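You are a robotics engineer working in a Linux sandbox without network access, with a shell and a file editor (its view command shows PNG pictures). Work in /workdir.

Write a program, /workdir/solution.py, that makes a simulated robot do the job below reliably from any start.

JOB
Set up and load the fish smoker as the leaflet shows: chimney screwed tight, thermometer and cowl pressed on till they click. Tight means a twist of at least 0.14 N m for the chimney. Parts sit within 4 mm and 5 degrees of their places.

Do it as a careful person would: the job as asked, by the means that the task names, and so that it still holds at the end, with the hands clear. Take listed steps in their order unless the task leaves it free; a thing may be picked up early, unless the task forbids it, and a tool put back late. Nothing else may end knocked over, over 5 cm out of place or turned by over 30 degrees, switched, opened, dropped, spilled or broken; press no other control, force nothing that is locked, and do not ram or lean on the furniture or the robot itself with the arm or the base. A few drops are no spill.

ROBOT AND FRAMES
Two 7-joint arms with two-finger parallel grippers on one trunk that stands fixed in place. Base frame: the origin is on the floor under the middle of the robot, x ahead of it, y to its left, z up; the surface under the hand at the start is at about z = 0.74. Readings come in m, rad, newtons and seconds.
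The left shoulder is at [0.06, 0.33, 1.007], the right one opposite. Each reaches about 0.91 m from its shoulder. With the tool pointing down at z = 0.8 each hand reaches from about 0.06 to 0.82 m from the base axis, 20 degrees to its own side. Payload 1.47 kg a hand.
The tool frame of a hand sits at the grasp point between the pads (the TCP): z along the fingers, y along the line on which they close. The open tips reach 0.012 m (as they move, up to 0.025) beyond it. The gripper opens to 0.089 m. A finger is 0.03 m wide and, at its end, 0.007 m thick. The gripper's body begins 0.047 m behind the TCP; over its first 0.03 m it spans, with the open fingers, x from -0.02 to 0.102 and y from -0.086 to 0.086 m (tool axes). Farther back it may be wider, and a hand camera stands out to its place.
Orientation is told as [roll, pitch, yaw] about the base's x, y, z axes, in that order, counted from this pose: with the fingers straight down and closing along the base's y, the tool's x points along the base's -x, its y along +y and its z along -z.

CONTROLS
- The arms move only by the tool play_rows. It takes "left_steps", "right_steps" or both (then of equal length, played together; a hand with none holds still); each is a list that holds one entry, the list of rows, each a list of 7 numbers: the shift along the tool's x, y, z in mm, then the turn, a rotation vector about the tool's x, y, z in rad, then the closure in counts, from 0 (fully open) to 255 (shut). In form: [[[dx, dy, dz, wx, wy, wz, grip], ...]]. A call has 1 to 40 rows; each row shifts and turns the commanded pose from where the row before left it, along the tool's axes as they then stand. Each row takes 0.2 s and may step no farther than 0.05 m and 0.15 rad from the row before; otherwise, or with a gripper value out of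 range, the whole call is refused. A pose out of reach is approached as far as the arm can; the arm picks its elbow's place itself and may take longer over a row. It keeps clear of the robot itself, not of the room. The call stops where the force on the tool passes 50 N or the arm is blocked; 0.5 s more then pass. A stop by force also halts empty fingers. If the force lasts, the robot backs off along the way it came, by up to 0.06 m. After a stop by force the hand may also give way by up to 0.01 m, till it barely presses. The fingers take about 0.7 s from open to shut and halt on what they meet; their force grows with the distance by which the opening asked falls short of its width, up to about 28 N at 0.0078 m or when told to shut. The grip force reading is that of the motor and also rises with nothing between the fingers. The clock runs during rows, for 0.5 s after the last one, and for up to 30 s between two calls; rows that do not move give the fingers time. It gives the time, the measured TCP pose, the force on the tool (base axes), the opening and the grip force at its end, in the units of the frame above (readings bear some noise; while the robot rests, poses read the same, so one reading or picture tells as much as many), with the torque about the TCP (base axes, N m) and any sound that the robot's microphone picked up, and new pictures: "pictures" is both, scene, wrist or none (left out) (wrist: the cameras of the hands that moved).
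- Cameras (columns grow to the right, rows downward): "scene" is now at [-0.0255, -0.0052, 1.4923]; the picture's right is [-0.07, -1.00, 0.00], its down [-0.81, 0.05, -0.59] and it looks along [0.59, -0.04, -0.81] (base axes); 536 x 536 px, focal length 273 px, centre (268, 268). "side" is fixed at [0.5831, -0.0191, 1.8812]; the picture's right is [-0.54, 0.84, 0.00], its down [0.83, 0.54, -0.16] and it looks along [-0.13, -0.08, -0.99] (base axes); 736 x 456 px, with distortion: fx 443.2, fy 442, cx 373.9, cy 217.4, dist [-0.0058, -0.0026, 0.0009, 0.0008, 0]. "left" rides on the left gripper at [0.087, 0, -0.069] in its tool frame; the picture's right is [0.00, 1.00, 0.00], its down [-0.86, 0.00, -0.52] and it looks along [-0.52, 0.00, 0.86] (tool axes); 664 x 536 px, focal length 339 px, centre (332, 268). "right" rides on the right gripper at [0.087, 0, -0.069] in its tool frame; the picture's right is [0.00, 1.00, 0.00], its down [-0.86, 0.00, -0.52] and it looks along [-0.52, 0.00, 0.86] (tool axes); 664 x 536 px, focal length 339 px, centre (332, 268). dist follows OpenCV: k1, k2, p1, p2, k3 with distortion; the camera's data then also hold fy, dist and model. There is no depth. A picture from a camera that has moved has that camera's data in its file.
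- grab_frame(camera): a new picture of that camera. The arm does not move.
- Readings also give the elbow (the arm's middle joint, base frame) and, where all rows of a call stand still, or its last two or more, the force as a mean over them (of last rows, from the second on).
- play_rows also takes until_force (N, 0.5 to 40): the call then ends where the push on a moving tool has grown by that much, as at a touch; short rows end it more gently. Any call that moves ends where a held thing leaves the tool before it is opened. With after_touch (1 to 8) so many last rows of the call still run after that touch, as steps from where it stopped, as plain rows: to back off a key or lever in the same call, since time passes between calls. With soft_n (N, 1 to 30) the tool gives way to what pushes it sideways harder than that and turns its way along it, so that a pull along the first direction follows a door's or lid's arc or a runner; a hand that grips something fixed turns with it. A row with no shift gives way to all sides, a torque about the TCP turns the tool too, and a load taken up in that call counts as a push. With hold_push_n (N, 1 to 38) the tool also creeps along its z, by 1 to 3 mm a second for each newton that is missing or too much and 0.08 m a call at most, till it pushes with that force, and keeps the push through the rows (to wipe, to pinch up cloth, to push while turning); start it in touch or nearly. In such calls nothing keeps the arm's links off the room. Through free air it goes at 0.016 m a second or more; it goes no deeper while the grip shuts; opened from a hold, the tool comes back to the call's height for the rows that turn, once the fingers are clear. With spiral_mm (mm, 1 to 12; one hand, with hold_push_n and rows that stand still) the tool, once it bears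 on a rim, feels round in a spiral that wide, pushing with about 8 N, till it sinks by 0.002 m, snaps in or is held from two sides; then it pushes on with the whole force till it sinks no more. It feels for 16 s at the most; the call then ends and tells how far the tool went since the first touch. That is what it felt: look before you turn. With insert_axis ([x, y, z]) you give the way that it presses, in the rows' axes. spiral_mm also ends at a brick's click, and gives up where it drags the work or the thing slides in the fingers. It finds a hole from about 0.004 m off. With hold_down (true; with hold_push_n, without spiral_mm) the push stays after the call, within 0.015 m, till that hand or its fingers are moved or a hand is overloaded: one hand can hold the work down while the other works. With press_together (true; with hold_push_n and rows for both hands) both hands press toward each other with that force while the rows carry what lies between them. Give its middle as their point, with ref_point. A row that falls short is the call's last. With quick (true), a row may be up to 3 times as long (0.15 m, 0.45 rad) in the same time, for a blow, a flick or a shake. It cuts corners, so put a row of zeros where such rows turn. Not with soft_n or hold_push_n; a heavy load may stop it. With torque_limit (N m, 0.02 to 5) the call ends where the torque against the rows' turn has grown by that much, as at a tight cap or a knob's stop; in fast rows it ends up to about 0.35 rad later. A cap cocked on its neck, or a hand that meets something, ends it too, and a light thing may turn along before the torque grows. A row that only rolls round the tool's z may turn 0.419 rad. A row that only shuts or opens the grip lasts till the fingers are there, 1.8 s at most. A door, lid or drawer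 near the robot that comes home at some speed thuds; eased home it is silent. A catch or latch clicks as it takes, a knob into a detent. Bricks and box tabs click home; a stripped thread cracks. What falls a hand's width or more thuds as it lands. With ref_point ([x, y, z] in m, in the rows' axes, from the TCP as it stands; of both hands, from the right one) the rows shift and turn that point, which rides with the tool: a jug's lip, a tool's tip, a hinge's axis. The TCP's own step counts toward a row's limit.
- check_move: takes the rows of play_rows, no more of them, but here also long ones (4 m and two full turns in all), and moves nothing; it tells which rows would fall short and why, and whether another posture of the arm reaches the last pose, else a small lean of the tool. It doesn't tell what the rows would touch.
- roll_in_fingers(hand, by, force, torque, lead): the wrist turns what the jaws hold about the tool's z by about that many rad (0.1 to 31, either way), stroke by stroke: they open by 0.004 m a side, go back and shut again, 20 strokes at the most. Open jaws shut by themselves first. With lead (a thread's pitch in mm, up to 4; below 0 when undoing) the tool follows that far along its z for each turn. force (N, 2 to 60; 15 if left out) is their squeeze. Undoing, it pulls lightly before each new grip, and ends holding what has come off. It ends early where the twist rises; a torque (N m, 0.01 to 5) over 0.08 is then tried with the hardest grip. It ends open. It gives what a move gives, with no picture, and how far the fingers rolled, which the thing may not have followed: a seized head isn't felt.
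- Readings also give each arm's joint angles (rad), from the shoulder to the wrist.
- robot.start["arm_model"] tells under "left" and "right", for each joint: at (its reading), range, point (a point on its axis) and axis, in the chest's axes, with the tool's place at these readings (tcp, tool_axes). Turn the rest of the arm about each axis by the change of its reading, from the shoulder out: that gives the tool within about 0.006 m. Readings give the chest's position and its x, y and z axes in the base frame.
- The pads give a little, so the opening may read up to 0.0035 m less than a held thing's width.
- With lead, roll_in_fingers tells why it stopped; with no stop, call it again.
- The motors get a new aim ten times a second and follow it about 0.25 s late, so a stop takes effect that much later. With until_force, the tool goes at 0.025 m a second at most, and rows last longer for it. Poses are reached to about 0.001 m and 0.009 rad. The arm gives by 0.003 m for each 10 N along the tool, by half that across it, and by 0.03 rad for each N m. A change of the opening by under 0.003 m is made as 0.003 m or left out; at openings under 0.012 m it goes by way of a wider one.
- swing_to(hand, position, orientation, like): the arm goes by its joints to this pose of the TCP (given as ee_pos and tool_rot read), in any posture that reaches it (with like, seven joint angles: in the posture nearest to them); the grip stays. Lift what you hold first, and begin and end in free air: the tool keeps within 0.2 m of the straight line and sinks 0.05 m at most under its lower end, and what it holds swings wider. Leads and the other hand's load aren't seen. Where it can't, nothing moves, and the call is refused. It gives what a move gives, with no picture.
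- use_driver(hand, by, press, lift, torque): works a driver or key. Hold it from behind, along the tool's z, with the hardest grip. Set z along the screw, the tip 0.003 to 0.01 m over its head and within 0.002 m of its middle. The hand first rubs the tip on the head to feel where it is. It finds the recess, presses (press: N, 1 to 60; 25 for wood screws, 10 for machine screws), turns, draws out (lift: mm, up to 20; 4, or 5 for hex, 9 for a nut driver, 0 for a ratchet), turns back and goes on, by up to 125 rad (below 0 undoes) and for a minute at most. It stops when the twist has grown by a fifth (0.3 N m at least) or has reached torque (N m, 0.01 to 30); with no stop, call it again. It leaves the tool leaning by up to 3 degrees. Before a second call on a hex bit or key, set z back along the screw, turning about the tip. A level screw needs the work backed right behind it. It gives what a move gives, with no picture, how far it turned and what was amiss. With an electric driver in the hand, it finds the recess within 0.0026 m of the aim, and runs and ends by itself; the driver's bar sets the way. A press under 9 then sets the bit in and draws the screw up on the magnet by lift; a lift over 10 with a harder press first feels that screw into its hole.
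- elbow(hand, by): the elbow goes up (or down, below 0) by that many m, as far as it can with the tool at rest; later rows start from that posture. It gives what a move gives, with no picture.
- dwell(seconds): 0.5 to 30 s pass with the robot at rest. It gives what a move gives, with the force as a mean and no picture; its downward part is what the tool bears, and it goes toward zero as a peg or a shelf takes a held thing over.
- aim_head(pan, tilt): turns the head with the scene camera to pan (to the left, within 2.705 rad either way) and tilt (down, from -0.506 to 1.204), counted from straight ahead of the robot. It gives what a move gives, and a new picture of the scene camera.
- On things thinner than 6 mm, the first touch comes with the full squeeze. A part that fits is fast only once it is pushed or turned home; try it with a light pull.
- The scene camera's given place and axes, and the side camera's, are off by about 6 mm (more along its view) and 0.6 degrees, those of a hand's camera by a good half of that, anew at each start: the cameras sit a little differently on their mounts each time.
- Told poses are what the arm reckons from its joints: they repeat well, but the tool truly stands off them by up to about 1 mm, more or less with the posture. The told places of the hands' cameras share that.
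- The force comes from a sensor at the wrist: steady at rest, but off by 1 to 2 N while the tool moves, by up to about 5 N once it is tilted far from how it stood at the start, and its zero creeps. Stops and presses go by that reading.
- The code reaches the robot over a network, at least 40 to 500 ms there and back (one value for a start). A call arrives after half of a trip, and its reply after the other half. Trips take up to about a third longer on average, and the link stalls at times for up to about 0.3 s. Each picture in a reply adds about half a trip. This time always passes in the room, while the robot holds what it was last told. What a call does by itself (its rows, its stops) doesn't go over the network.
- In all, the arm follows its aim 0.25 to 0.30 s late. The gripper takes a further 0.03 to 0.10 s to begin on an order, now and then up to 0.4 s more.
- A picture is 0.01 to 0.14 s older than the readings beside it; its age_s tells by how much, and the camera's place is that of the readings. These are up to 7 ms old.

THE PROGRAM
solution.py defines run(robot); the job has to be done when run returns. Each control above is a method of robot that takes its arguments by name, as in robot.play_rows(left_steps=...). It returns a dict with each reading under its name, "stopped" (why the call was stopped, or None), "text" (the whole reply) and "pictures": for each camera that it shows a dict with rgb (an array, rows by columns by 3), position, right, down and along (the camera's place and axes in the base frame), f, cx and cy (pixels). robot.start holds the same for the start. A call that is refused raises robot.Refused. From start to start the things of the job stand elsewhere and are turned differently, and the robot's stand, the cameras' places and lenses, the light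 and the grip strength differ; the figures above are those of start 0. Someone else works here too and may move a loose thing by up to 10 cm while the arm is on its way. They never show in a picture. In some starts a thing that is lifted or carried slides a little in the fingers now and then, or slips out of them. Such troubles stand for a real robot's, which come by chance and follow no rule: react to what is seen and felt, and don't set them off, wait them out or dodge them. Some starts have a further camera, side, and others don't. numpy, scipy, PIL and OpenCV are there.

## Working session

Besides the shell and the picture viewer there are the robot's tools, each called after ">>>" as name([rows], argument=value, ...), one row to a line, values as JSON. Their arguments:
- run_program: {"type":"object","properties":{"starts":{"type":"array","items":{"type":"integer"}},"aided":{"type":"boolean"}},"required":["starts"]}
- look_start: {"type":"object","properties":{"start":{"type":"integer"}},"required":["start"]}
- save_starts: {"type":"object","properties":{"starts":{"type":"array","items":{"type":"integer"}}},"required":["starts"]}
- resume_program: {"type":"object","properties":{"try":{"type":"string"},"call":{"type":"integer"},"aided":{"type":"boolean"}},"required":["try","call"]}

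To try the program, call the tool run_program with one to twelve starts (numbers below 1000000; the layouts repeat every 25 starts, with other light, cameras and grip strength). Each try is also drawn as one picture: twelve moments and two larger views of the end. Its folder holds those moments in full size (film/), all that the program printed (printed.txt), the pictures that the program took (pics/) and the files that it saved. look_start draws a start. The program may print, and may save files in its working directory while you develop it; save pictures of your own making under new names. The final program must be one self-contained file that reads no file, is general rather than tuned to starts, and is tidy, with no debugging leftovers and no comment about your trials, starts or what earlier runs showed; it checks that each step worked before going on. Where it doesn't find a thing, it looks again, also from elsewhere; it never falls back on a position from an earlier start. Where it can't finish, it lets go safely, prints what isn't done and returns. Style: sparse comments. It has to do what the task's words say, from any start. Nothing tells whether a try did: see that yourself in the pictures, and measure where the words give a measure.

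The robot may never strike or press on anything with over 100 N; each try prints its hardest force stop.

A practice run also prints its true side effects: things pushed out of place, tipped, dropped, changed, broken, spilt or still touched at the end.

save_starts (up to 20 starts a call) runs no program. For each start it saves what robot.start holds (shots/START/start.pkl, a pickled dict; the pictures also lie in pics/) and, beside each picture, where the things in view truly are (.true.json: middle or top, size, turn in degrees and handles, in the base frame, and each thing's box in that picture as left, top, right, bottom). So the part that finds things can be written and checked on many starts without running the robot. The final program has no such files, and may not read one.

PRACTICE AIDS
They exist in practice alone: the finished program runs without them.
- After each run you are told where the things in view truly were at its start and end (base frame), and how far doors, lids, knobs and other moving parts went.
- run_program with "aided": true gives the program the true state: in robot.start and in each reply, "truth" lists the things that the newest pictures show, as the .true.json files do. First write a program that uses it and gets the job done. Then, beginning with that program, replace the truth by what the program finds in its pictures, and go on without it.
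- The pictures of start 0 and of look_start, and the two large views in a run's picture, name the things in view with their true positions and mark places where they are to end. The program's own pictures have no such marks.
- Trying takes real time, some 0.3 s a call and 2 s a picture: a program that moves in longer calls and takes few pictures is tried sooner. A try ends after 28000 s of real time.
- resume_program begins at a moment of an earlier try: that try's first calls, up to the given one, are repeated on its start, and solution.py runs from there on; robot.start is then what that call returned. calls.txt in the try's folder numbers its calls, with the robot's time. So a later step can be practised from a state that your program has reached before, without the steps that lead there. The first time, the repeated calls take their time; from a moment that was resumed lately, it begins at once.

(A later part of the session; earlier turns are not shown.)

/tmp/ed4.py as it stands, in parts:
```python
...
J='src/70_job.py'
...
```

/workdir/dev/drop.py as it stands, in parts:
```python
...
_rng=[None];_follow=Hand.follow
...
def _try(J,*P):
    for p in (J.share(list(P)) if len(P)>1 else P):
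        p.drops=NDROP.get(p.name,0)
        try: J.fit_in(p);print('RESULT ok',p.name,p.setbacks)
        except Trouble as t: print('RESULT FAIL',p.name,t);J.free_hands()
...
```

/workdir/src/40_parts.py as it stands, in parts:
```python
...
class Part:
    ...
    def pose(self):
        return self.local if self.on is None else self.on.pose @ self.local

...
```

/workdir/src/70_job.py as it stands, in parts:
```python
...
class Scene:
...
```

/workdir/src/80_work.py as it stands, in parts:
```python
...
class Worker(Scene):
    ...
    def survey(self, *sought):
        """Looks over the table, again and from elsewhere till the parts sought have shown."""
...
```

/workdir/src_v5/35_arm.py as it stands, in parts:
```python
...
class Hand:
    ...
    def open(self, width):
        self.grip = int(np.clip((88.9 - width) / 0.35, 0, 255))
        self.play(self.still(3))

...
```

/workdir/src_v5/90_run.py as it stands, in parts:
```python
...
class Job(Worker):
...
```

```bash
cd /workdir; sed -n 40,80p dev/drop.py; cat dev/only.py; cat mk.sh; cat > dev/only.py <<'E'
ROWS=(3,9);NDROP={'wood chip pan':1,'drip plate':1,'smoke chamber':1,'smoker lid':1}
_loc=Scene.locate
def _l(J,atlas,p):
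    if p.fell is not None:
        pickle.dump((p.name,p.fell,J.state.get('truth'),[(cv2.imencode('.png',v.rgb)[1],v.T,v.f,v.centre,np.packbits(v.free)) for v in atlas.views]),open(f'fell_{J.hands[0].robot.n}.pkl','wb'))
    return _loc(J,atlas,p)
Scene.locate=_l
def _large(J):
    _rng[0]=np.random.default_rng(int(J.hands[0].pose[0,3]*10))
    J.survey(*J.large);_try(J,J.pans[0]);_try(J,J.plate);_try(J,J.chamber);_try(J,J.lid)
Job.assemble=_large
E
./mk.sh dev/dbg.py dev/drop.py dev/only.py; python -c "import solution"
```

```text
def _o(J):
    J.pans[0].setbacks=0;J.seat(J.pans[0]);J.seat(J.pans[1])
Job.assemble=_o
#!/bin/bash
# mk.sh [extra dev files] ; CK=path embeds a checkpoint ; without extras the log calls are stripped
if [ $# -eq 0 ]; then cat /workdir/src/*.py | grep -v '^ *self\.log(' > /workdir/solution.py
else cat /workdir/src/*.py "$@" > /workdir/solution.py; fi
if [ -n "$CK" ]; then echo "CKNAME='$CK';CK='$(base64 -w0 $CK)'" >> /workdir/solution.py; fi
python -c "import ast;ast.parse(open('/workdir/solution.py').read())"
```

>>> run_program(starts=[211,212,213,214,215,216,217], aided=true)

```text
start 211: the program ran to its end; ended at 576 s after 335 calls; force stops 0; side effects: none; picture: runs/042_start211/film.png
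truly, at the start (base frame, m): fire box middle [0.547, -0.136, 0.767], turned -96.0 degrees; drip plate middle [0.409, 0.203, 0.765], turned -6.0 degrees; smoke chamber middle [0.604, -0.462, 0.811], turned -92.0 degrees; wood chip pan middle [0.399, 0.069, 0.755], turned 5.0 degrees; wood chip pan middle [0.477, 0.09, 0.755], turned -92.0 degrees; sprat rod middle [0.608, 0.268, 0.81], turned -92.0 degrees; salmon rod middle [0.603, 0.105, 0.814], turned -92.0 degrees; sprat rod middle [0.606, 0.228, 0.81], turned -92.0 degrees; sprat rod middle [0.605, 0.187, 0.81], turned -92.0 degrees; salmon rod middle [0.602, 0.064, 0.814], turned -92.0 degrees; sprat rod middle [0.604, 0.146, 0.81], turned -92.0 degrees; smoker lid middle [0.432, -0.458, 0.764], turned -92.0 degrees; thermometer middle [0.388, -0.036, 0.762], turned 14.0 degrees; chimney middle [0.375, -0.148, 0.778], turned -80.0 degrees; chimney cowl middle [0.345, -0.228, 0.762], turned -179.0 degrees; fittings holder middle [0.375, -0.148, 0.763], turned -80.0 degrees
truly, at the end (base frame, m): fire box middle [0.547, -0.136, 0.767], turned -96.0 degrees; drip plate middle [0.547, -0.136, 0.791], turned 84.0 degrees; smoke chamber middle [0.546, -0.137, 0.852], turned -96.0 degrees; wood chip pan middle [0.399, 0.069, 0.755], turned 5.0 degrees; wood chip pan middle [0.543, -0.168, 0.76], turned -96.0 degrees; sprat rod middle [0.608, 0.268, 0.81], turned -92.0 degrees; salmon rod middle [0.603, 0.105, 0.814], turned -92.0 degrees; sprat rod middle [0.606, 0.228, 0.81], turned -92.0 degrees; sprat rod middle [0.605, 0.187, 0.81], turned -92.0 degrees; salmon rod middle [0.602, 0.064, 0.814], turned -92.0 degrees; sprat rod middle [0.604, 0.146, 0.81], turned -92.0 degrees; smoker lid middle [0.546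, -0.137, 0.935], turned -96.0 degrees; thermometer middle [0.388, -0.036, 0.762], turned 14.0 degrees; chimney middle [0.375, -0.148, 0.778], turned -80.0 degrees; chimney cowl middle [0.345, -0.228, 0.762], turned -179.0 degrees; smoker tray middle [0.517, -0.46, 0.746], turned -91.0 degrees
Trying again: dropped on purpose.
Trying again: dropped on purpose.
Trying again: dropped on purpose.
Trying again: dropped on purpose.
Not done: wood chip pan, sprat rod, sprat rod, sprat rod, sprat rod, salmon rod, salmon rod, chimney, thermometer, chimney cowl

start 212: the program ran to its end; ended at 589 s after 338 calls; force stops 0; side effects: none; picture: runs/042_start212/film.png
truly, at the start (base frame, m): fire box middle [0.558, -0.089, 0.767], turned 176.0 degrees; drip plate middle [0.395, 0.223, 0.765], turned 6.0 degrees; smoke chamber middle [0.576, -0.438, 0.811], turned -92.0 degrees; wood chip pan middle [0.41, 0.101, 0.755], turned 2.0 degrees; wood chip pan middle [0.48, 0.074, 0.755], turned -89.0 degrees; sprat rod middle [0.602, 0.258, 0.81], turned -89.0 degrees; salmon rod middle [0.605, 0.094, 0.814], turned -89.0 degrees; sprat rod middle [0.603, 0.217, 0.81], turned -89.0 degrees; sprat rod middle [0.603, 0.176, 0.81], turned -89.0 degrees; salmon rod middle [0.605, 0.053, 0.814], turned -89.0 degrees; sprat rod middle [0.604, 0.135, 0.81], turned -89.0 degrees; smoker lid middle [0.404, -0.432, 0.764], turned -92.0 degrees; thermometer middle [0.349, -0.035, 0.757], turned -58.0 degrees; chimney middle [0.39, -0.161, 0.769], turned -54.0 degrees; chimney cowl middle [0.378, -0.223, 0.766], turned -3.0 degrees; rod stand middle [0.519, 0.155, 0.792], turned -89.0 degrees
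truly, at the end (base frame, m): fire box middle [0.558, -0.089, 0.767], turned 176.0 degrees; drip plate middle [0.559, -0.089, 0.791], turned 176.0 degrees; smoke chamber middle [0.558, -0.089, 0.852], turned -4.0 degrees; wood chip pan middle [0.41, 0.101, 0.755], turned 2.0 degrees; wood chip pan middle [0.527, -0.087, 0.76], turned -4.0 degrees; sprat rod middle [0.602, 0.258, 0.81], turned -89.0 degrees; salmon rod middle [0.605, 0.094, 0.814], turned -89.0 degrees; sprat rod middle [0.603, 0.217, 0.81], turned -89.0 degrees; sprat rod middle [0.603, 0.176, 0.81], turned -89.0 degrees; salmon rod middle [0.605, 0.053, 0.814], turned -89.0 degrees; sprat rod middle [0.604, 0.135, 0.81], turned -89.0 degrees; smoker lid middle [0.559, -0.09, 0.935], turned 176.0 degrees; thermometer middle [0.349, -0.035, 0.757], turned -58.0 degrees; chimney middle [0.39, -0.161, 0.769], turned -54.0 degrees; chimney cowl middle [0.378, -0.223, 0.766], turned -3.0 degrees; smoker tray middle [0.488, -0.435, 0.746], turned -92.0 degrees
Trying again: dropped on purpose.
Trying again: dropped on purpose.
Trying again: dropped on purpose.
Trying again: dropped on purpose.
Not done: wood chip pan, sprat rod, sprat rod, sprat rod, sprat rod, salmon rod, salmon rod, chimney, thermometer, chimney cowl

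start 213: the program ran to its end; ended at 922 s after 498 calls; force stops 0; side effects: none; picture: runs/042_start213/film.png
truly, at the start (base frame, m): fire box middle [0.623, -0.04, 0.767], turned -90.0 degrees; drip plate middle [0.466, 0.329, 0.766], turned 86.0 degrees; smoke chamber middle [0.7, -0.349, 0.811], turned -81.0 degrees; wood chip pan middle [0.483, 0.165, 0.755], turned -89.0 degrees; wood chip pan middle [0.565, 0.167, 0.755], turned -89.0 degrees; sprat rod middle [0.686, 0.352, 0.81], turned -89.0 degrees; salmon rod middle [0.69, 0.188, 0.814], turned -89.0 degrees; sprat rod middle [0.687, 0.311, 0.81], turned -89.0 degrees; sprat rod middle [0.688, 0.27, 0.81], turned -89.0 degrees; salmon rod middle [0.691, 0.147, 0.814], turned -89.0 degrees; sprat rod middle [0.689, 0.229, 0.81], turned -89.0 degrees; smoker lid middle [0.53, -0.378, 0.764], turned -81.0 degrees; thermometer middle [0.476, 0.087, 0.759], turned -94.0 degrees; chimney middle [0.482, -0.048, 0.769], turned 6.0 degrees; chimney cowl middle [0.471, -0.124, 0.766], turned 7.0 degrees; rod stand middle [0.603, 0.248, 0.792], turned -89.0 degrees
truly, at the end (base frame, m): fire box middle [0.623, -0.04, 0.767], turned -90.0 degrees; drip plate middle [0.624, -0.04, 0.791], turned -90.0 degrees; smoke chamber middle [0.623, -0.039, 0.852], turned -90.0 degrees; wood chip pan middle [0.529, 0.134, 0.766], turned 83.0 degrees; wood chip pan middle [0.574, 0.181, 0.755], turned -103.0 degrees; sprat rod middle [0.686, 0.352, 0.81], turned -89.0 degrees; salmon rod middle [0.69, 0.188, 0.814], turned -89.0 degrees; sprat rod middle [0.687, 0.311, 0.81], turned -89.0 degrees; sprat rod middle [0.688, 0.27, 0.81], turned -89.0 degrees; salmon rod middle [0.691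, 0.147, 0.814], turned -89.0 degrees; sprat rod middle [0.689, 0.229, 0.81], turned -89.0 degrees; smoker lid middle [0.624, -0.039, 0.935], turned -90.0 degrees; thermometer middle [0.464, 0.085, 0.752], turned -87.0 degrees; chimney middle [0.482, -0.048, 0.769], turned 6.0 degrees; chimney cowl middle [0.471, -0.124, 0.766], turned 7.0 degrees
Trying again: dropped on purpose.
Trying again: the wood chip pan has moved.
Trying again: the wood chip pan is not where it was.
Trying again: the wood chip pan has moved.
Trying again: the wood chip pan is not where it was.
Trying again: dropped on purpose.
Trying again: dropped on purpose.
Trying again: dropped on purpose.
Not done: wood chip pan, wood chip pan, sprat rod, sprat rod, sprat rod, sprat rod, salmon rod, salmon rod, chimney, thermometer, chimney cowl

start 214: the program ran to its end; ended at 612 s after 322 calls; force stops 0; side effects: none; picture: runs/042_start214/film.png
truly, at the start (base frame, m): fire box middle [0.647, -0.143, 0.767], turned -91.0 degrees; drip plate middle [0.496, 0.199, 0.766], turned 104.0 degrees; smoke chamber middle [0.692, -0.461, 0.811], turned -97.0 degrees; wood chip pan middle [0.488, 0.06, 0.755], turned -91.0 degrees; wood chip pan middle [0.569, 0.059, 0.755], turned -91.0 degrees; sprat rod middle [0.696, 0.24, 0.81], turned -91.0 degrees; salmon rod middle [0.695, 0.076, 0.814], turned -91.0 degrees; sprat rod middle [0.696, 0.199, 0.81], turned -91.0 degrees; sprat rod middle [0.695, 0.158, 0.81], turned -91.0 degrees; salmon rod middle [0.694, 0.036, 0.814], turned -91.0 degrees; sprat rod middle [0.695, 0.117, 0.81], turned -91.0 degrees; smoker lid middle [0.522, -0.439, 0.764], turned -97.0 degrees; thermometer middle [0.544, -0.105, 0.762], turned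 40.0 degrees; chimney middle [0.442, -0.139, 0.769], turned 122.0 degrees; chimney cowl middle [0.475, -0.254, 0.761], turned 91.0 degrees; rod stand middle [0.61, 0.139, 0.792], turned -91.0 degrees
truly, at the end (base frame, m): fire box middle [0.647, -0.143, 0.767], turned -91.0 degrees; drip plate middle [0.648, -0.143, 0.791], turned 89.0 degrees; smoke chamber middle [0.647, -0.142, 0.852], turned -91.0 degrees; wood chip pan middle [0.646, -0.173, 0.76], turned -91.0 degrees; wood chip pan middle [0.571, 0.059, 0.755], turned -90.0 degrees; sprat rod middle [0.696, 0.24, 0.81], turned -91.0 degrees; salmon rod middle [0.695, 0.076, 0.814], turned -91.0 degrees; sprat rod middle [0.696, 0.199, 0.81], turned -91.0 degrees; sprat rod middle [0.695, 0.158, 0.81], turned -91.0 degrees; salmon rod middle [0.694, 0.036, 0.814], turned -91.0 degrees; sprat rod middle [0.695, 0.117, 0.81], turned -91.0 degrees; smoker lid middle [0.647, -0.142, 0.935], turned -91.0 degrees; thermometer middle [0.544, -0.105, 0.762], turned 40.0 degrees; chimney middle [0.442, -0.139, 0.769], turned 122.0 degrees; chimney cowl middle [0.475, -0.254, 0.761], turned 91.0 degrees
Trying again: dropped on purpose.
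Trying again: dropped on purpose.
Trying again: dropped on purpose.
Trying again: dropped on purpose.
Not done: wood chip pan, sprat rod, sprat rod, sprat rod, sprat rod, salmon rod, salmon rod, chimney, thermometer, chimney cowl

start 215: the program ran to its end; ended at 920 s after 528 calls; force stops 0; side effects: none; picture: runs/042_start215/film.png
truly, at the start (base frame, m): fire box middle [0.633, -0.136, 0.767], turned -86.0 degrees; drip plate middle [0.524, 0.295, 0.765], turned -74.0 degrees; smoke chamber middle [0.716, -0.433, 0.811], turned -91.0 degrees; wood chip pan middle [0.507, 0.066, 0.755], turned -89.0 degrees; wood chip pan middle [0.589, 0.067, 0.755], turned -89.0 degrees; sprat rod middle [0.712, 0.251, 0.81], turned -89.0 degrees; salmon rod middle [0.714, 0.087, 0.814], turned -89.0 degrees; sprat rod middle [0.712, 0.21, 0.81], turned -89.0 degrees; sprat rod middle [0.713, 0.169, 0.81], turned -89.0 degrees; salmon rod middle [0.714, 0.046, 0.814], turned -89.0 degrees; sprat rod middle [0.713, 0.128, 0.81], turned -89.0 degrees; smoker lid middle [0.544, -0.43, 0.764], turned -91.0 degrees; thermometer middle [0.476, -0.072, 0.778], turned -90.0 degrees; chimney middle [0.476, -0.14, 0.778], turned -90.0 degrees; chimney cowl middle [0.451, -0.253, 0.761], turned -45.0 degrees; fittings holder middle [0.476, -0.14, 0.763], turned -90.0 degrees
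truly, at the end (base frame, m): fire box middle [0.633, -0.136, 0.767], turned -86.0 degrees; drip plate middle [0.633, -0.136, 0.791], turned -86.0 degrees; smoke chamber middle [0.632, -0.135, 0.852], turned -86.0 degrees; wood chip pan middle [0.635, -0.167, 0.76], turned 94.0 degrees; wood chip pan middle [0.589, 0.066, 0.755], turned -89.0 degrees; sprat rod middle [0.712, 0.251, 0.81], turned -89.0 degrees; salmon rod middle [0.714, 0.087, 0.814], turned -89.0 degrees; sprat rod middle [0.712, 0.21, 0.81], turned -89.0 degrees; sprat rod middle [0.713, 0.169, 0.81], turned -89.0 degrees; salmon rod middle [0.714, 0.046, 0.814], turned -89.0 degrees; sprat rod middle [0.713, 0.128, 0.81], turned -89.0 degrees; smoker lid middle [0.583, -0.37, 0.789], turned -94.0 degrees; thermometer middle [0.476, -0.072, 0.778], turned -90.0 degrees; chimney middle [0.476, -0.14, 0.778], turned -90.0 degrees; chimney cowl middle [0.451, -0.253, 0.761], turned -45.0 degrees
Trying again: dropped on purpose.
Trying again: dropped on purpose.
Trying again: dropped on purpose.
Trying again: the right hand was held up: stopped in row 4 (right hand): the held thing left the tool; the commanded pose is now the measured one.
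Trying again: dropped on purpose.
Trying again: the smoker lid has moved.
Trying again: the smoker lid is not where it was.
Trying again: the smoker lid is not where it was.
Trying again: the smoker lid is not where it was.
Not done: wood chip pan, smoker lid, sprat rod, sprat rod, sprat rod, sprat rod, salmon rod, salmon rod, chimney, thermometer, chimney cowl

start 216: the program ran to its end; ended at 1615 s after 846 calls; force stops 0; side effects: none; picture: runs/042_start216/film.png
truly, at the start (base frame, m): fire box middle [0.637, -0.193, 0.767], turned -89.0 degrees; drip plate middle [0.526, 0.163, 0.765], turned -90.0 degrees; smoke chamber middle [0.687, -0.479, 0.811], turned -84.0 degrees; wood chip pan middle [0.466, 0.023, 0.755], turned -93.0 degrees; wood chip pan middle [0.548, 0.018, 0.755], turned -93.0 degrees; sprat rod middle [0.684, 0.193, 0.81], turned -93.0 degrees; salmon rod middle [0.674, 0.029, 0.814], turned -93.0 degrees; sprat rod middle [0.681, 0.152, 0.81], turned -93.0 degrees; sprat rod middle [0.679, 0.111, 0.81], turned -93.0 degrees; salmon rod middle [0.671, -0.012, 0.814], turned -93.0 degrees; sprat rod middle [0.676, 0.07, 0.81], turned -93.0 degrees; smoker lid middle [0.516, -0.497, 0.764], turned -84.0 degrees; thermometer middle [0.433, -0.102, 0.762], turned 66.0 degrees; chimney middle [0.501, -0.146, 0.769], turned 165.0 degrees; chimney cowl middle [0.509, -0.297, 0.761], turned 82.0 degrees; fittings holder middle [0.476, -0.19, 0.763], turned -90.0 degrees
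truly, at the end (base frame, m): fire box middle [0.637, -0.193, 0.767], turned -89.0 degrees; drip plate middle [0.563, 0.016, 0.762], turned -101.0 degrees; smoke chamber middle [0.66, -0.353, 0.844], turned -90.0 degrees; wood chip pan middle [0.466, 0.023, 0.755], turned -93.0 degrees; wood chip pan middle [0.638, -0.224, 0.76], turned 91.0 degrees; sprat rod middle [0.684, 0.193, 0.81], turned -93.0 degrees; salmon rod middle [0.674, 0.029, 0.814], turned -93.0 degrees; sprat rod middle [0.681, 0.152, 0.81], turned -93.0 degrees; sprat rod middle [0.679, 0.111, 0.81], turned -93.0 degrees; salmon rod middle [0.671, -0.012, 0.814], turned -93.0 degrees; sprat rod middle [0.676, 0.07, 0.81], turned -93.0 degrees; smoker lid middle [0.516, -0.497, 0.764], turned -84.0 degrees; thermometer middle [0.433, -0.102, 0.762], turned 66.0 degrees; chimney middle [0.501, -0.146, 0.769], turned 165.0 degrees; chimney cowl middle [0.509, -0.297, 0.761], turned 82.0 degrees
Trying again: dropped on purpose.
Trying again: dropped on purpose.
Trying again: no grip takes the drip plate to its place.
Trying again: no grip takes the drip plate to its place.
Trying again: no grip takes the drip plate to its place.
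Trying again: no grip takes the drip plate to its place.
Trying again: dropped on purpose.
Trying again: the smoke chamber is not where it was.
Trying again: the smoke chamber is not where it was.
Trying again: the smoke chamber is not where it was.
Trying again: the smoke chamber is not where it was.
Trying again: the smoke chamber is not where it was.
Trying again: the smoke chamber is not where it was.
Trying again: the smoke chamber is not where it was.
Trying again: the smoke chamber is not where it was.
Trying again: the smoke chamber is not where it was.
Not done: wood chip pan, drip plate, smoke chamber, smoker lid, sprat rod, sprat rod, sprat rod, sprat rod, salmon rod, salmon rod, chimney, thermometer, chimney cowl

start 217: the program ran to its end; ended at 1384 s after 765 calls; force stops 0; side effects: none; picture: runs/042_start217/film.png
truly, at the start (base frame, m): fire box middle [0.655, -0.154, 0.767], turned -91.0 degrees; drip plate middle [0.498, 0.218, 0.765], turned 133.0 degrees; smoke chamber middle [0.71, -0.456, 0.811], turned -91.0 degrees; wood chip pan middle [0.491, 0.068, 0.755], turned -89.0 degrees; wood chip pan middle [0.573, 0.07, 0.755], turned -89.0 degrees; sprat rod middle [0.693, 0.256, 0.81], turned -89.0 degrees; salmon rod middle [0.697, 0.092, 0.814], turned -89.0 degrees; sprat rod middle [0.694, 0.215, 0.81], turned -89.0 degrees; sprat rod middle [0.695, 0.174, 0.81], turned -89.0 degrees; salmon rod middle [0.698, 0.051, 0.814], turned -89.0 degrees; sprat rod middle [0.696, 0.133, 0.81], turned -89.0 degrees; smoker lid middle [0.538, -0.452, 0.764], turned -91.0 degrees; thermometer middle [0.413, -0.09, 0.762], turned 100.0 degrees; chimney middle [0.502, -0.134, 0.778], turned -92.0 degrees; chimney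 cowl middle [0.474, -0.21, 0.766], turned 75.0 degrees; fittings holder middle [0.502, -0.134, 0.763], turned -92.0 degrees
truly, at the end (base frame, m): fire box middle [0.655, -0.154, 0.767], turned -91.0 degrees; drip plate middle [0.656, -0.153, 0.791], turned -91.0 degrees; smoke chamber middle [0.689, -0.362, 0.839], turned -86.0 degrees; wood chip pan middle [0.49, 0.068, 0.755], turned -89.0 degrees; wood chip pan middle [0.654, -0.185, 0.76], turned -90.0 degrees; sprat rod middle [0.693, 0.256, 0.81], turned -89.0 degrees; salmon rod middle [0.697, 0.092, 0.814], turned -89.0 degrees; sprat rod middle [0.694, 0.215, 0.81], turned -89.0 degrees; sprat rod middle [0.695, 0.174, 0.81], turned -89.0 degrees; salmon rod middle [0.698, 0.051, 0.814], turned -89.0 degrees; sprat rod middle [0.696, 0.133, 0.81], turned -89.0 degrees; smoker lid middle [0.538, -0.452, 0.764], turned -91.0 degrees; thermometer middle [0.413, -0.09, 0.762], turned 100.0 degrees; chimney middle [0.502, -0.134, 0.778], turned -92.0 degrees; chimney cowl middle [0.474, -0.21, 0.766], turned 75.0 degrees
Trying again: dropped on purpose.
Trying again: dropped on purpose.
Trying again: dropped on purpose.
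Trying again: the smoke chamber is not where it was.
Trying again: the smoke chamber is not where it was.
Trying again: the smoke chamber is not where it was.
Trying again: the smoke chamber is not where it was.
Trying again: the smoke chamber is not where it was.
Trying again: the smoke chamber is not where it was.
Trying again: the smoke chamber is not where it was.
Trying again: the smoke chamber is not where it was.
Trying again: the smoke chamber is not where it was.
Not done: wood chip pan, smoke chamber, smoker lid, sprat rod, sprat rod, sprat rod, sprat rod, salmon rod, salmon rod, chimney, thermometer, chimney cowl
```

```bash
cd /workdir; for s in 211 212 213 214 215 216 217; do echo "== $s"; awk '/DROP|RESULT/{print substr($0,1,140); f=1; split($0,a," ")} /FOUND/&&f==1{print substr($0,1,140); f=2} /truth/&&f==2{print substr($0,1,140); f=0}' runs/042_start$s/log.txt; done; grep "locate chamber" runs/042_start216/log.txt | head -5;  grep "locate chamber" runs/042_start217/log.txt | head -5; grep "lid" runs/042_start215/log.txt | tail -22 | cut -c1-120; grep "pan" runs/042_start213/log.txt | head -30 | cut -c1-120
```

```text
== 211
DROP wood chip pan row 4 from [477.9  91.  776.5] hand now [488.7  48.  888.2] {'thud'}
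FOUND wood chip pan (array([477.7,  78.6, 740.2]), [-0.02, -0.06, 1.0])
   truth wood chip pan [0.478, 0.076, 0.755] yaw -102.0 tilt 0
RESULT ok wood chip pan 1
DROP drip plate row 3 from [409.3 203.3 783.7] hand now [420.8 174.2 889.9] {'thud'}
FOUND drip plate (array([408.7, 205.4, 746.6]), [0.03, -0.02, 1.0])
   truth drip plate [0.41, 0.202, 0.765] yaw -7.0 tilt 1
RESULT ok drip plate 1
DROP smoke chamber row 4 from [ 532.8 -459.1  881.9] hand now [ 504.4 -294.3  959. ] set()
FOUND smoke chamber (array([ 580.7, -408.9,  745.4]), [0.02, -0.0, 1.0])
RESULT ok smoke chamber 1
DROP smoker lid row 6 from [ 429.8 -458.6  787.3] hand now [ 475.9 -329.6  982. ] {'thud'}
FOUND smoker lid (array([ 444.1, -414.8,  747.6]), [0.0, -0.04, 1.0])
   truth smoker lid [0.444, -0.415, 0.769] yaw -92.0 tilt 3
RESULT ok smoker lid 1
== 212
DROP wood chip pan row 3 from [474.4  73.9 779.5] hand now [492.1  18.9 845.1] set()
FOUND wood chip pan (array([487. ,  52.3, 746.4]), [-0.0, -0.01, 1.0])
   truth wood chip pan [0.486, 0.054, 0.755] yaw -83.0 tilt 0
RESULT ok wood chip pan 1
DROP drip plate row 4 from [395.5 222.9 784.4] hand now [414.7 185.2 905.9] {'thud'}
FOUND drip plate (array([396.3, 213.1, 756.1]), [0.04, 0.01, 1.0])
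   truth drip plate [0.396, 0.217, 0.765] yaw 2.0 tilt 1
RESULT ok drip plate 1
DROP smoke chamber row 3 from [ 504.3 -434.1  881.7] hand now [ 516.5 -365.9  980.9] set()
FOUND smoke chamber (array([ 559.6, -438.3,  741.4]), [-0.0, -0.0, 1.0])
RESULT ok smoke chamber 1
DROP smoker lid row 5 from [ 403.2 -431.1  786.5] hand now [ 439.  -353.   962.9] {'thud'}
FOUND smoker lid (array([ 399.5, -431.4,  742.5]), [0.01, -0.0, 1.0])
   truth smoker lid [0.399, -0.432, 0.766] yaw -91.0 tilt 2
RESULT ok smoker lid 1
== 213
DROP wood chip pan row 4 from [483.4 164.5 777.1] hand now [569.6  16.2 843.4] set()
FOUND wood chip pan (array([466.3,  20.4, 735.7]), [0.03, 0.05, 1.0])
RESULT FAIL wood chip pan the wood chip pan is not where it was
DROP drip plate row 5 from [466.5 332.2 786. ] hand now [531.2 178.9 892.1] {'thud'}
FOUND drip plate (array([496.4, 254.1, 751.1]), [-0.02, 0.07, 1.0])
   truth drip plate [0.495, 0.255, 0.764] yaw 85.0 tilt 4
RESULT ok drip plate 1
DROP smoke chamber row 8 from [ 629.4 -361.   882.5] hand now [ 566.6 -103.5  979.1] set()
FOUND smoke chamber (array([ 640.5, -201.2,  775.8]), [0.11, -0.22, 0.97])
RESULT ok smoke chamber 1
DROP smoker lid row 8 from [ 529.7 -377.8  787. ] hand now [ 580.2 -192.8  988.3] set()
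FOUND smoker lid (array([ 560.3, -297.6,  748.3]), [0.01, -0.05, 1.0])
   truth smoker lid [0.56, -0.298, 0.77] yaw -82.0 tilt 3
RESULT ok smoker lid 1
== 214
DROP wood chip pan row 3 from [486.3  59.9 775.7] hand now [557.5 -43.3 842.7] set()
FOUND wood chip pan (array([511. ,  28.5, 744.7]), [-0.0, 0.02, 1.0])
   truth wood chip pan [0.509, 0.028, 0.76] yaw -90.0 tilt 11
RESULT ok wood chip pan 1
DROP drip plate row 4 from [496.2 197.9 782.5] hand now [550.2  75.1 890.4] {'thud'}
FOUND drip plate (array([510.4, 168.6, 747.3]), [0.0, -0.09, 1.0])
   truth drip plate [0.508, 0.168, 0.765] yaw 103.0 tilt 2
RESULT ok drip plate 1
DROP smoke chamber row 3 from [ 621.8 -450.5  882.9] hand now [ 601.1 -312.9  958.2] set()
FOUND smoke chamber (array([ 675. , -409.9,  747.8]), [0.0, -0.04, 1.0])
RESULT ok smoke chamber 1
DROP smoker lid row 5 from [ 520.2 -439.1  787.5] hand now [ 557.3 -350.9  978. ] {'thud'}
FOUND smoker lid (array([ 519.4, -438.9,  743. ]), [0.01, 0.0, 1.0])
   truth smoker lid [0.523, -0.438, 0.764] yaw -96.0 tilt 0
RESULT ok smoker lid 1
== 215
DROP wood chip pan row 8 from [507.9  64.7 778.8] hand now [ 635.  -168.3  842.2] set()
FOUND wood chip pan (array([ 607.4, -107.2,  748.6]), [0.05, -0.0, 1.0])
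   truth wood chip pan [0.607, -0.109, 0.765] yaw -82.0 tilt 9
RESULT ok wood chip pan 1
DROP drip plate row 8 from [520.8 302.2 784.7] hand now [589.5  36.1 893.1] {'thud'}
FOUND drip plate (array([563.4, 146. , 750.8]), [0.04, 0.14, 0.99])
   truth drip plate [0.564, 0.147, 0.77] yaw -85.0 tilt 10
RESULT ok drip plate 1
DROP smoke chamber row 3 from [ 644.1 -431.   884. ] hand now [ 617.  -335.5  995.9] {'thud'}
FOUND smoke chamber (array([ 704.4, -431. ,  743.9]), [0.0, 0.0, 1.0])
RESULT ok smoke chamber 2
DROP smoker lid row 7 from [ 543.5 -429.7  787.5] hand now [ 591.3 -266.6  989.6] set()
FOUND smoker lid (array([ 631.7, -135.8,  915. ]), [-0.0, 0.0, 1.0])
RESULT FAIL smoker lid the smoker lid is not where it was
== 216
DROP wood chip pan row 4 from [548.5  20.1 776.4] hand now [563.6 -22.  887.3] {'thud'}
FOUND wood chip pan (array([556.6,   1.9, 744.4]), [-0.01, -0.04, 1.0])
   truth wood chip pan [0.555, 0.0, 0.755] yaw -104.0 tilt 0
RESULT ok wood chip pan 1
DROP drip plate row 8 from [525.2 162.4 784.7] hand now [596.5 -63.2 904.7] set()
FOUND drip plate (array([565.1,  15.1, 746.6]), [-0.0, 0.12, 0.99])
   truth drip plate [0.563, 0.016, 0.762] yaw -101.0 tilt 4
RESULT FAIL drip plate no grip takes the drip plate to its place
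DROP smoke chamber row 6 from [ 616.4 -485.7  882.7] hand now [ 576.7 -258.2  963. ] set()
FOUND smoke chamber (array([ 637. , -191.9,  784.7]), [-0.0, -0.0, 1.0])
RESULT FAIL smoke chamber the smoke chamber is not where it was
FOUND smoker lid (array([ 517.9, -496. ,  743.4]), [-0.0, 0.0, 1.0])
   truth smoker lid [0.516, -0.497, 0.764] yaw -84.0 tilt 0
RESULT FAIL smoker lid the smoke chamber is not where it was
== 217
DROP wood chip pan row 8 from [569.3  70.8 777.3] hand now [ 649.5 -185.1  890.2] {'thud'}
FOUND wood chip pan (array([ 648.6, -168. ,  748.7]), [-0.03, -0.08, 1.0])
   truth wood chip pan [0.647, -0.17, 0.766] yaw -91.0 tilt 0
RESULT ok wood chip pan 1
DROP drip plate row 6 from [501.2 215.4 784.2] hand now [533.1 139.  891.6] set()
FOUND drip plate (array([520. , 178.1, 759.3]), [-0.02, 0.11, 0.99])
   truth drip plate [0.52, 0.18, 0.771] yaw 107.0 tilt 6
RESULT ok drip plate 1
DROP smoke chamber row 5 from [ 637.7 -452.9  882.3] hand now [ 602.  -253.6  962.1] set()
FOUND smoke chamber (array([ 654.6, -154.4,  783.6]), [0.0, -0.0, 1.0])
RESULT FAIL smoke chamber the smoke chamber is not where it was
FOUND smoker lid (array([ 537.8, -450.4,  742.7]), [0.0, -0.01, 1.0])
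   truth smoker lid [0.538, -0.452, 0.764] yaw -91.0 tilt 0
RESULT FAIL smoker lid the smoke chamber is not where it was
51/30 locate chamber (array([ 689.2, -478.2,  744.4]), -84) 0.59
134/75 locate chamber (array([ 688.9, -478.5,  744.5]), -84) 0.54
266/147 locate chamber (array([ 689. , -479.2,  744.4]), -84) 0.57
318/173 locate chamber (array([ 688.8, -478. ,  744.3]), -84) 0.58
369/199 locate chamber (array([ 688.7, -478.4,  744.3]), -84) 0.59
45/29 locate chamber (array([ 709.9, -454.4,  742.4]), -91) 0.55
125/73 locate chamber (array([ 710.2, -454.6,  742.6]), -91) 0.56
256/146 locate chamber (array([ 710. , -455. ,  743.2]), -91) 0.54
383/218 locate chamber (array([ 653. , -198.4,  728.6]), -94) 0.26
431/243 locate chamber (array([ 658.8, -189.2,  710. ]), -100) 0.24
675/392 locate lid (array([ 637.8, -137.9,  915.1]), -86) 0.3
FOUND smoker lid (array([ 631.7, -135.8,  915. ]), [-0.0, 0.0, 1.0])
688/397 35 fit lid [-5.5  4.5 -2.3 -0.9  0.4 -0.4] 0.3
693/401 36 glance lid [-0.3  2.9 -0.1  0.6 -0.1  0. ] 0.26
Trying again: the smoker lid has moved.
731/428 locate lid (array([ 633.1, -134.8,  908.2]), -85) 0.34
FOUND smoker lid (array([ 633.1, -134.8,  908.2]), [0.03, -0.02, 1.0])
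749/433 37 fit lid [ 1.2 -3.9 -3.9  1.6 -1.  -0.5] 0.16
Trying again: the smoker lid is not where it was.
786/459 locate lid (array([ 633.6, -135.2,  908.1]), -86) 0.37
FOUND smoker lid (array([ 633.1, -134.8,  908.2]), [0.03, -0.02, 1.0])
805/464 38 fit lid [ 2.4 -3.8 -4.   1.3 -0.9 -0.5] 0.23
Trying again: the smoker lid is not where it was.
843/490 locate lid (array([ 634.3, -137. ,  905.9]), -85) 0.35
FOUND smoker lid (array([ 633.1, -134.8,  908.2]), [0.03, -0.02, 1.0])
861/495 39 fit lid [ 1.8 -3.7 -2.1  1.9 -1.6 -0.5] 0.26
Trying again: the smoker lid is not where it was.
898/521 locate lid (array([ 633.2, -135.4,  905. ]), -85) 0.38
FOUND smoker lid (array([ 633.1, -134.8,  908.2]), [0.03, -0.02, 1.0])
916/526 40 fit lid [ 1.7 -3.6 -2.1  2.4 -1.7 -0.1] 0.24
RESULT FAIL smoker lid the smoker lid is not where it was
Not done: wood chip pan, smoker lid, sprat rod, sprat rod, sprat rod, sprat rod, salmon rod, salmon rod, chimney, thermo
50/30 locate pan (array([483.4, 164.5, 743.1]), -89) 0.79
50/30 locate pan (array([565.7, 166.8, 742.4]), -88) 0.77
72/36 1 fit pan [ 0.2 -0.1  0.2 -0.2 -1.3  0.8] 0.71
78/40 2 glance pan [-0.4  0.5  1.7 -0.1  0.6 -0. ] 0.78
84/43 grip pan right 49.9 27.9 short -0.1 lean 0 [ 0.4 -0.1  0. ] [ 0.6  0.9  0.5  1.3 -0.4  1.   1.1]
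DROP wood chip pan row 4 from [483.4 164.5 777.1] hand now [569.6  16.2 843.4] set()
135/75 locate pan (array([466.3,  20.4, 735.7]), -92) 0.54
135/75 locate pan (array([573.7, 180.9, 743.2]), -102) 0.75
FOUND wood chip pan (array([466.3,  20.4, 735.7]), [0.03, 0.05, 1.0])
160/81 3 fit pan [-1.3 -0.5 -3.5  0.9  0.4  0. ] 0.38
165/85 4 glance pan [-0.  0.  0.  0.  0. -0.] 0.0
Trying again: the wood chip pan has moved.
206/112 locate pan (array([465.4,  20.6, 729. ]), -93) 0.62
206/112 locate pan (array([573.6, 180.6, 743.4]), -102) 0.74
FOUND wood chip pan (array([465.7,  21.6, 732.2]), [0.02, 0.05, 1.0])
230/118 5 fit pan [ 0.1 -0.8  1.2 -1.1  0.  -0.5] 0.26
Trying again: the wood chip pan is not where it was.
270/144 locate pan (array([465.3,  20.7, 729.1]), -93) 0.61
270/144 locate pan (array([572.9, 180.7, 743.8]), -102) 0.7
FOUND wood chip pan (array([465.7,  21.6, 732.2]), [0.02, 0.05, 1.0])
295/150 6 fit pan [ 2.6 -0.  -5.3 -0.  -0.3 -0.2] 0.61
300/154 7 glance pan [-0.  0.  0. -0.  0.  0.] 0.0
Trying again: the wood chip pan has moved.
341/181 locate pan (array([465.6,  20.5, 729.2]), -93) 0.62
341/181 locate pan (array([573.5, 181.1, 743.7]), -102) 0.76
FOUND wood chip pan (array([465.5,  18.8, 727. ]), [0.02, 0.05, 1.0])
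363/187 8 fit pan [-0.  0.  0. -0.  0.  0.] 0.0
Trying again: the wood chip pan is not where it was.
402/213 locate pan (array([465.3,  20.1, 729.1]), -93) 0.64
402/213 locate pan (array([573. , 180.7, 743.8]), -102) 0.73
```

```bash
cd /workdir; ls; wc -l src/*; cat mk.sh; cat dev/only.py; cat dev/drop.py
```

```text
dev
mk.sh
pics
runs
shots
show.py
solution.py
src
src_v1
src_v2
src_v3
src_v4
src_v5
start0
   83 src/00_head.py
  215 src/20_see.py
  169 src/25_search.py
   69 src/30_gripper.py
  165 src/35_arm.py
  196 src/40_parts.py
   59 src/60_plan.py
   56 src/65_find.py
  260 src/70_job.py
  323 src/80_work.py
  173 src/90_run.py
 1768 total
#!/bin/bash
# mk.sh [extra dev files] ; CK=path embeds a checkpoint ; without extras the log calls are stripped
if [ $# -eq 0 ]; then cat /workdir/src/*.py | grep -v '^ *self\.log(' > /workdir/solution.py
else cat /workdir/src/*.py "$@" > /workdir/solution.py; fi
if [ -n "$CK" ]; then echo "CKNAME='$CK';CK='$(base64 -w0 $CK)'" >> /workdir/solution.py; fi
python -c "import ast;ast.parse(open('/workdir/solution.py').read())"
ROWS=(3,9);NDROP={'wood chip pan':1,'drip plate':1,'smoke chamber':1,'smoker lid':1}
_loc=Scene.locate
def _l(J,atlas,p):
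    if p.fell is not None:
        pickle.dump((p.name,p.fell,J.state.get('truth'),[(cv2.imencode('.png',v.rgb)[1],v.T,v.f,v.centre,np.packbits(v.free)) for v in atlas.views]),open(f'fell_{J.hands[0].robot.n}.pkl','wb'))
    return _loc(J,atlas,p)
Scene.locate=_l
def _large(J):
    _rng[0]=np.random.default_rng(int(J.hands[0].pose[0,3]*10))
    J.survey(*J.large);_try(J,J.pans[0]);_try(J,J.plate);_try(J,J.chamber);_try(J,J.lid)
Job.assemble=_large

# ---- drop tests
import os
_rng=[None];_follow=Hand.follow
def _f(h,path):
    p=h.load
    if p is not None and getattr(p,'drops',0)>0 and not getattr(h,'busy',0):
        p.drops-=1;k=int(_rng[0].integers(*ROWS));rows=h.rows(path)[:k+3];g=int((88.9-h.opening-9)/.35)
        for r in rows[k:]: r[6]=g
        z0=h.pose[:3,3];h.play(rows);h.shut();print('DROP',p.name,'row',k,'from',z0,'hand now',h.pose[:3,3],h.state['sounds'])
        raise Trouble('dropped on purpose')
    _follow(h,path)
Hand.follow=_f
def _tr(J,p):
    T=J.state.get('truth') or []
    for u in T:
        if u['name']==p.name and (p.local is None or norm(np.array(u['centre'])*1000-p.pose[:3,3])<45): print('   truth',u['name'],u['centre'],'yaw',u['yaw'],'tilt',u.get('tilt'))
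_find=Job.find
def _fd(J,*P):
    try: _find(J,*P)
    finally:
        for p in P:
            print('FOUND',p.name,None if p.local is None else (p.pose[:3,3],p.pose[:3,2].round(2).tolist()));_tr(J,p)
Job.find=_fd
_pic=Hand.picture
def _pc(h):
    r=h.robot.grab_frame(camera=h.name);h.state['truth']=r.get('truth');return r['pictures'][h.name],h.pose
Hand.picture=_pc
def _try(J,*P):
    for p in (J.share(list(P)) if len(P)>1 else P):
        p.drops=NDROP.get(p.name,0)
        try: J.fit_in(p);print('RESULT ok',p.name,p.setbacks)
        except Trouble as t: print('RESULT FAIL',p.name,t);J.free_hands()
def _rods(J):
    _rng[0]=np.random.default_rng(int(J.hands[0].pose[0,3]*10))
    J.survey(*J.large);J.fit_in(J.chamber);_try(J,*J.sprats);_try(J,*J.salmon)
```

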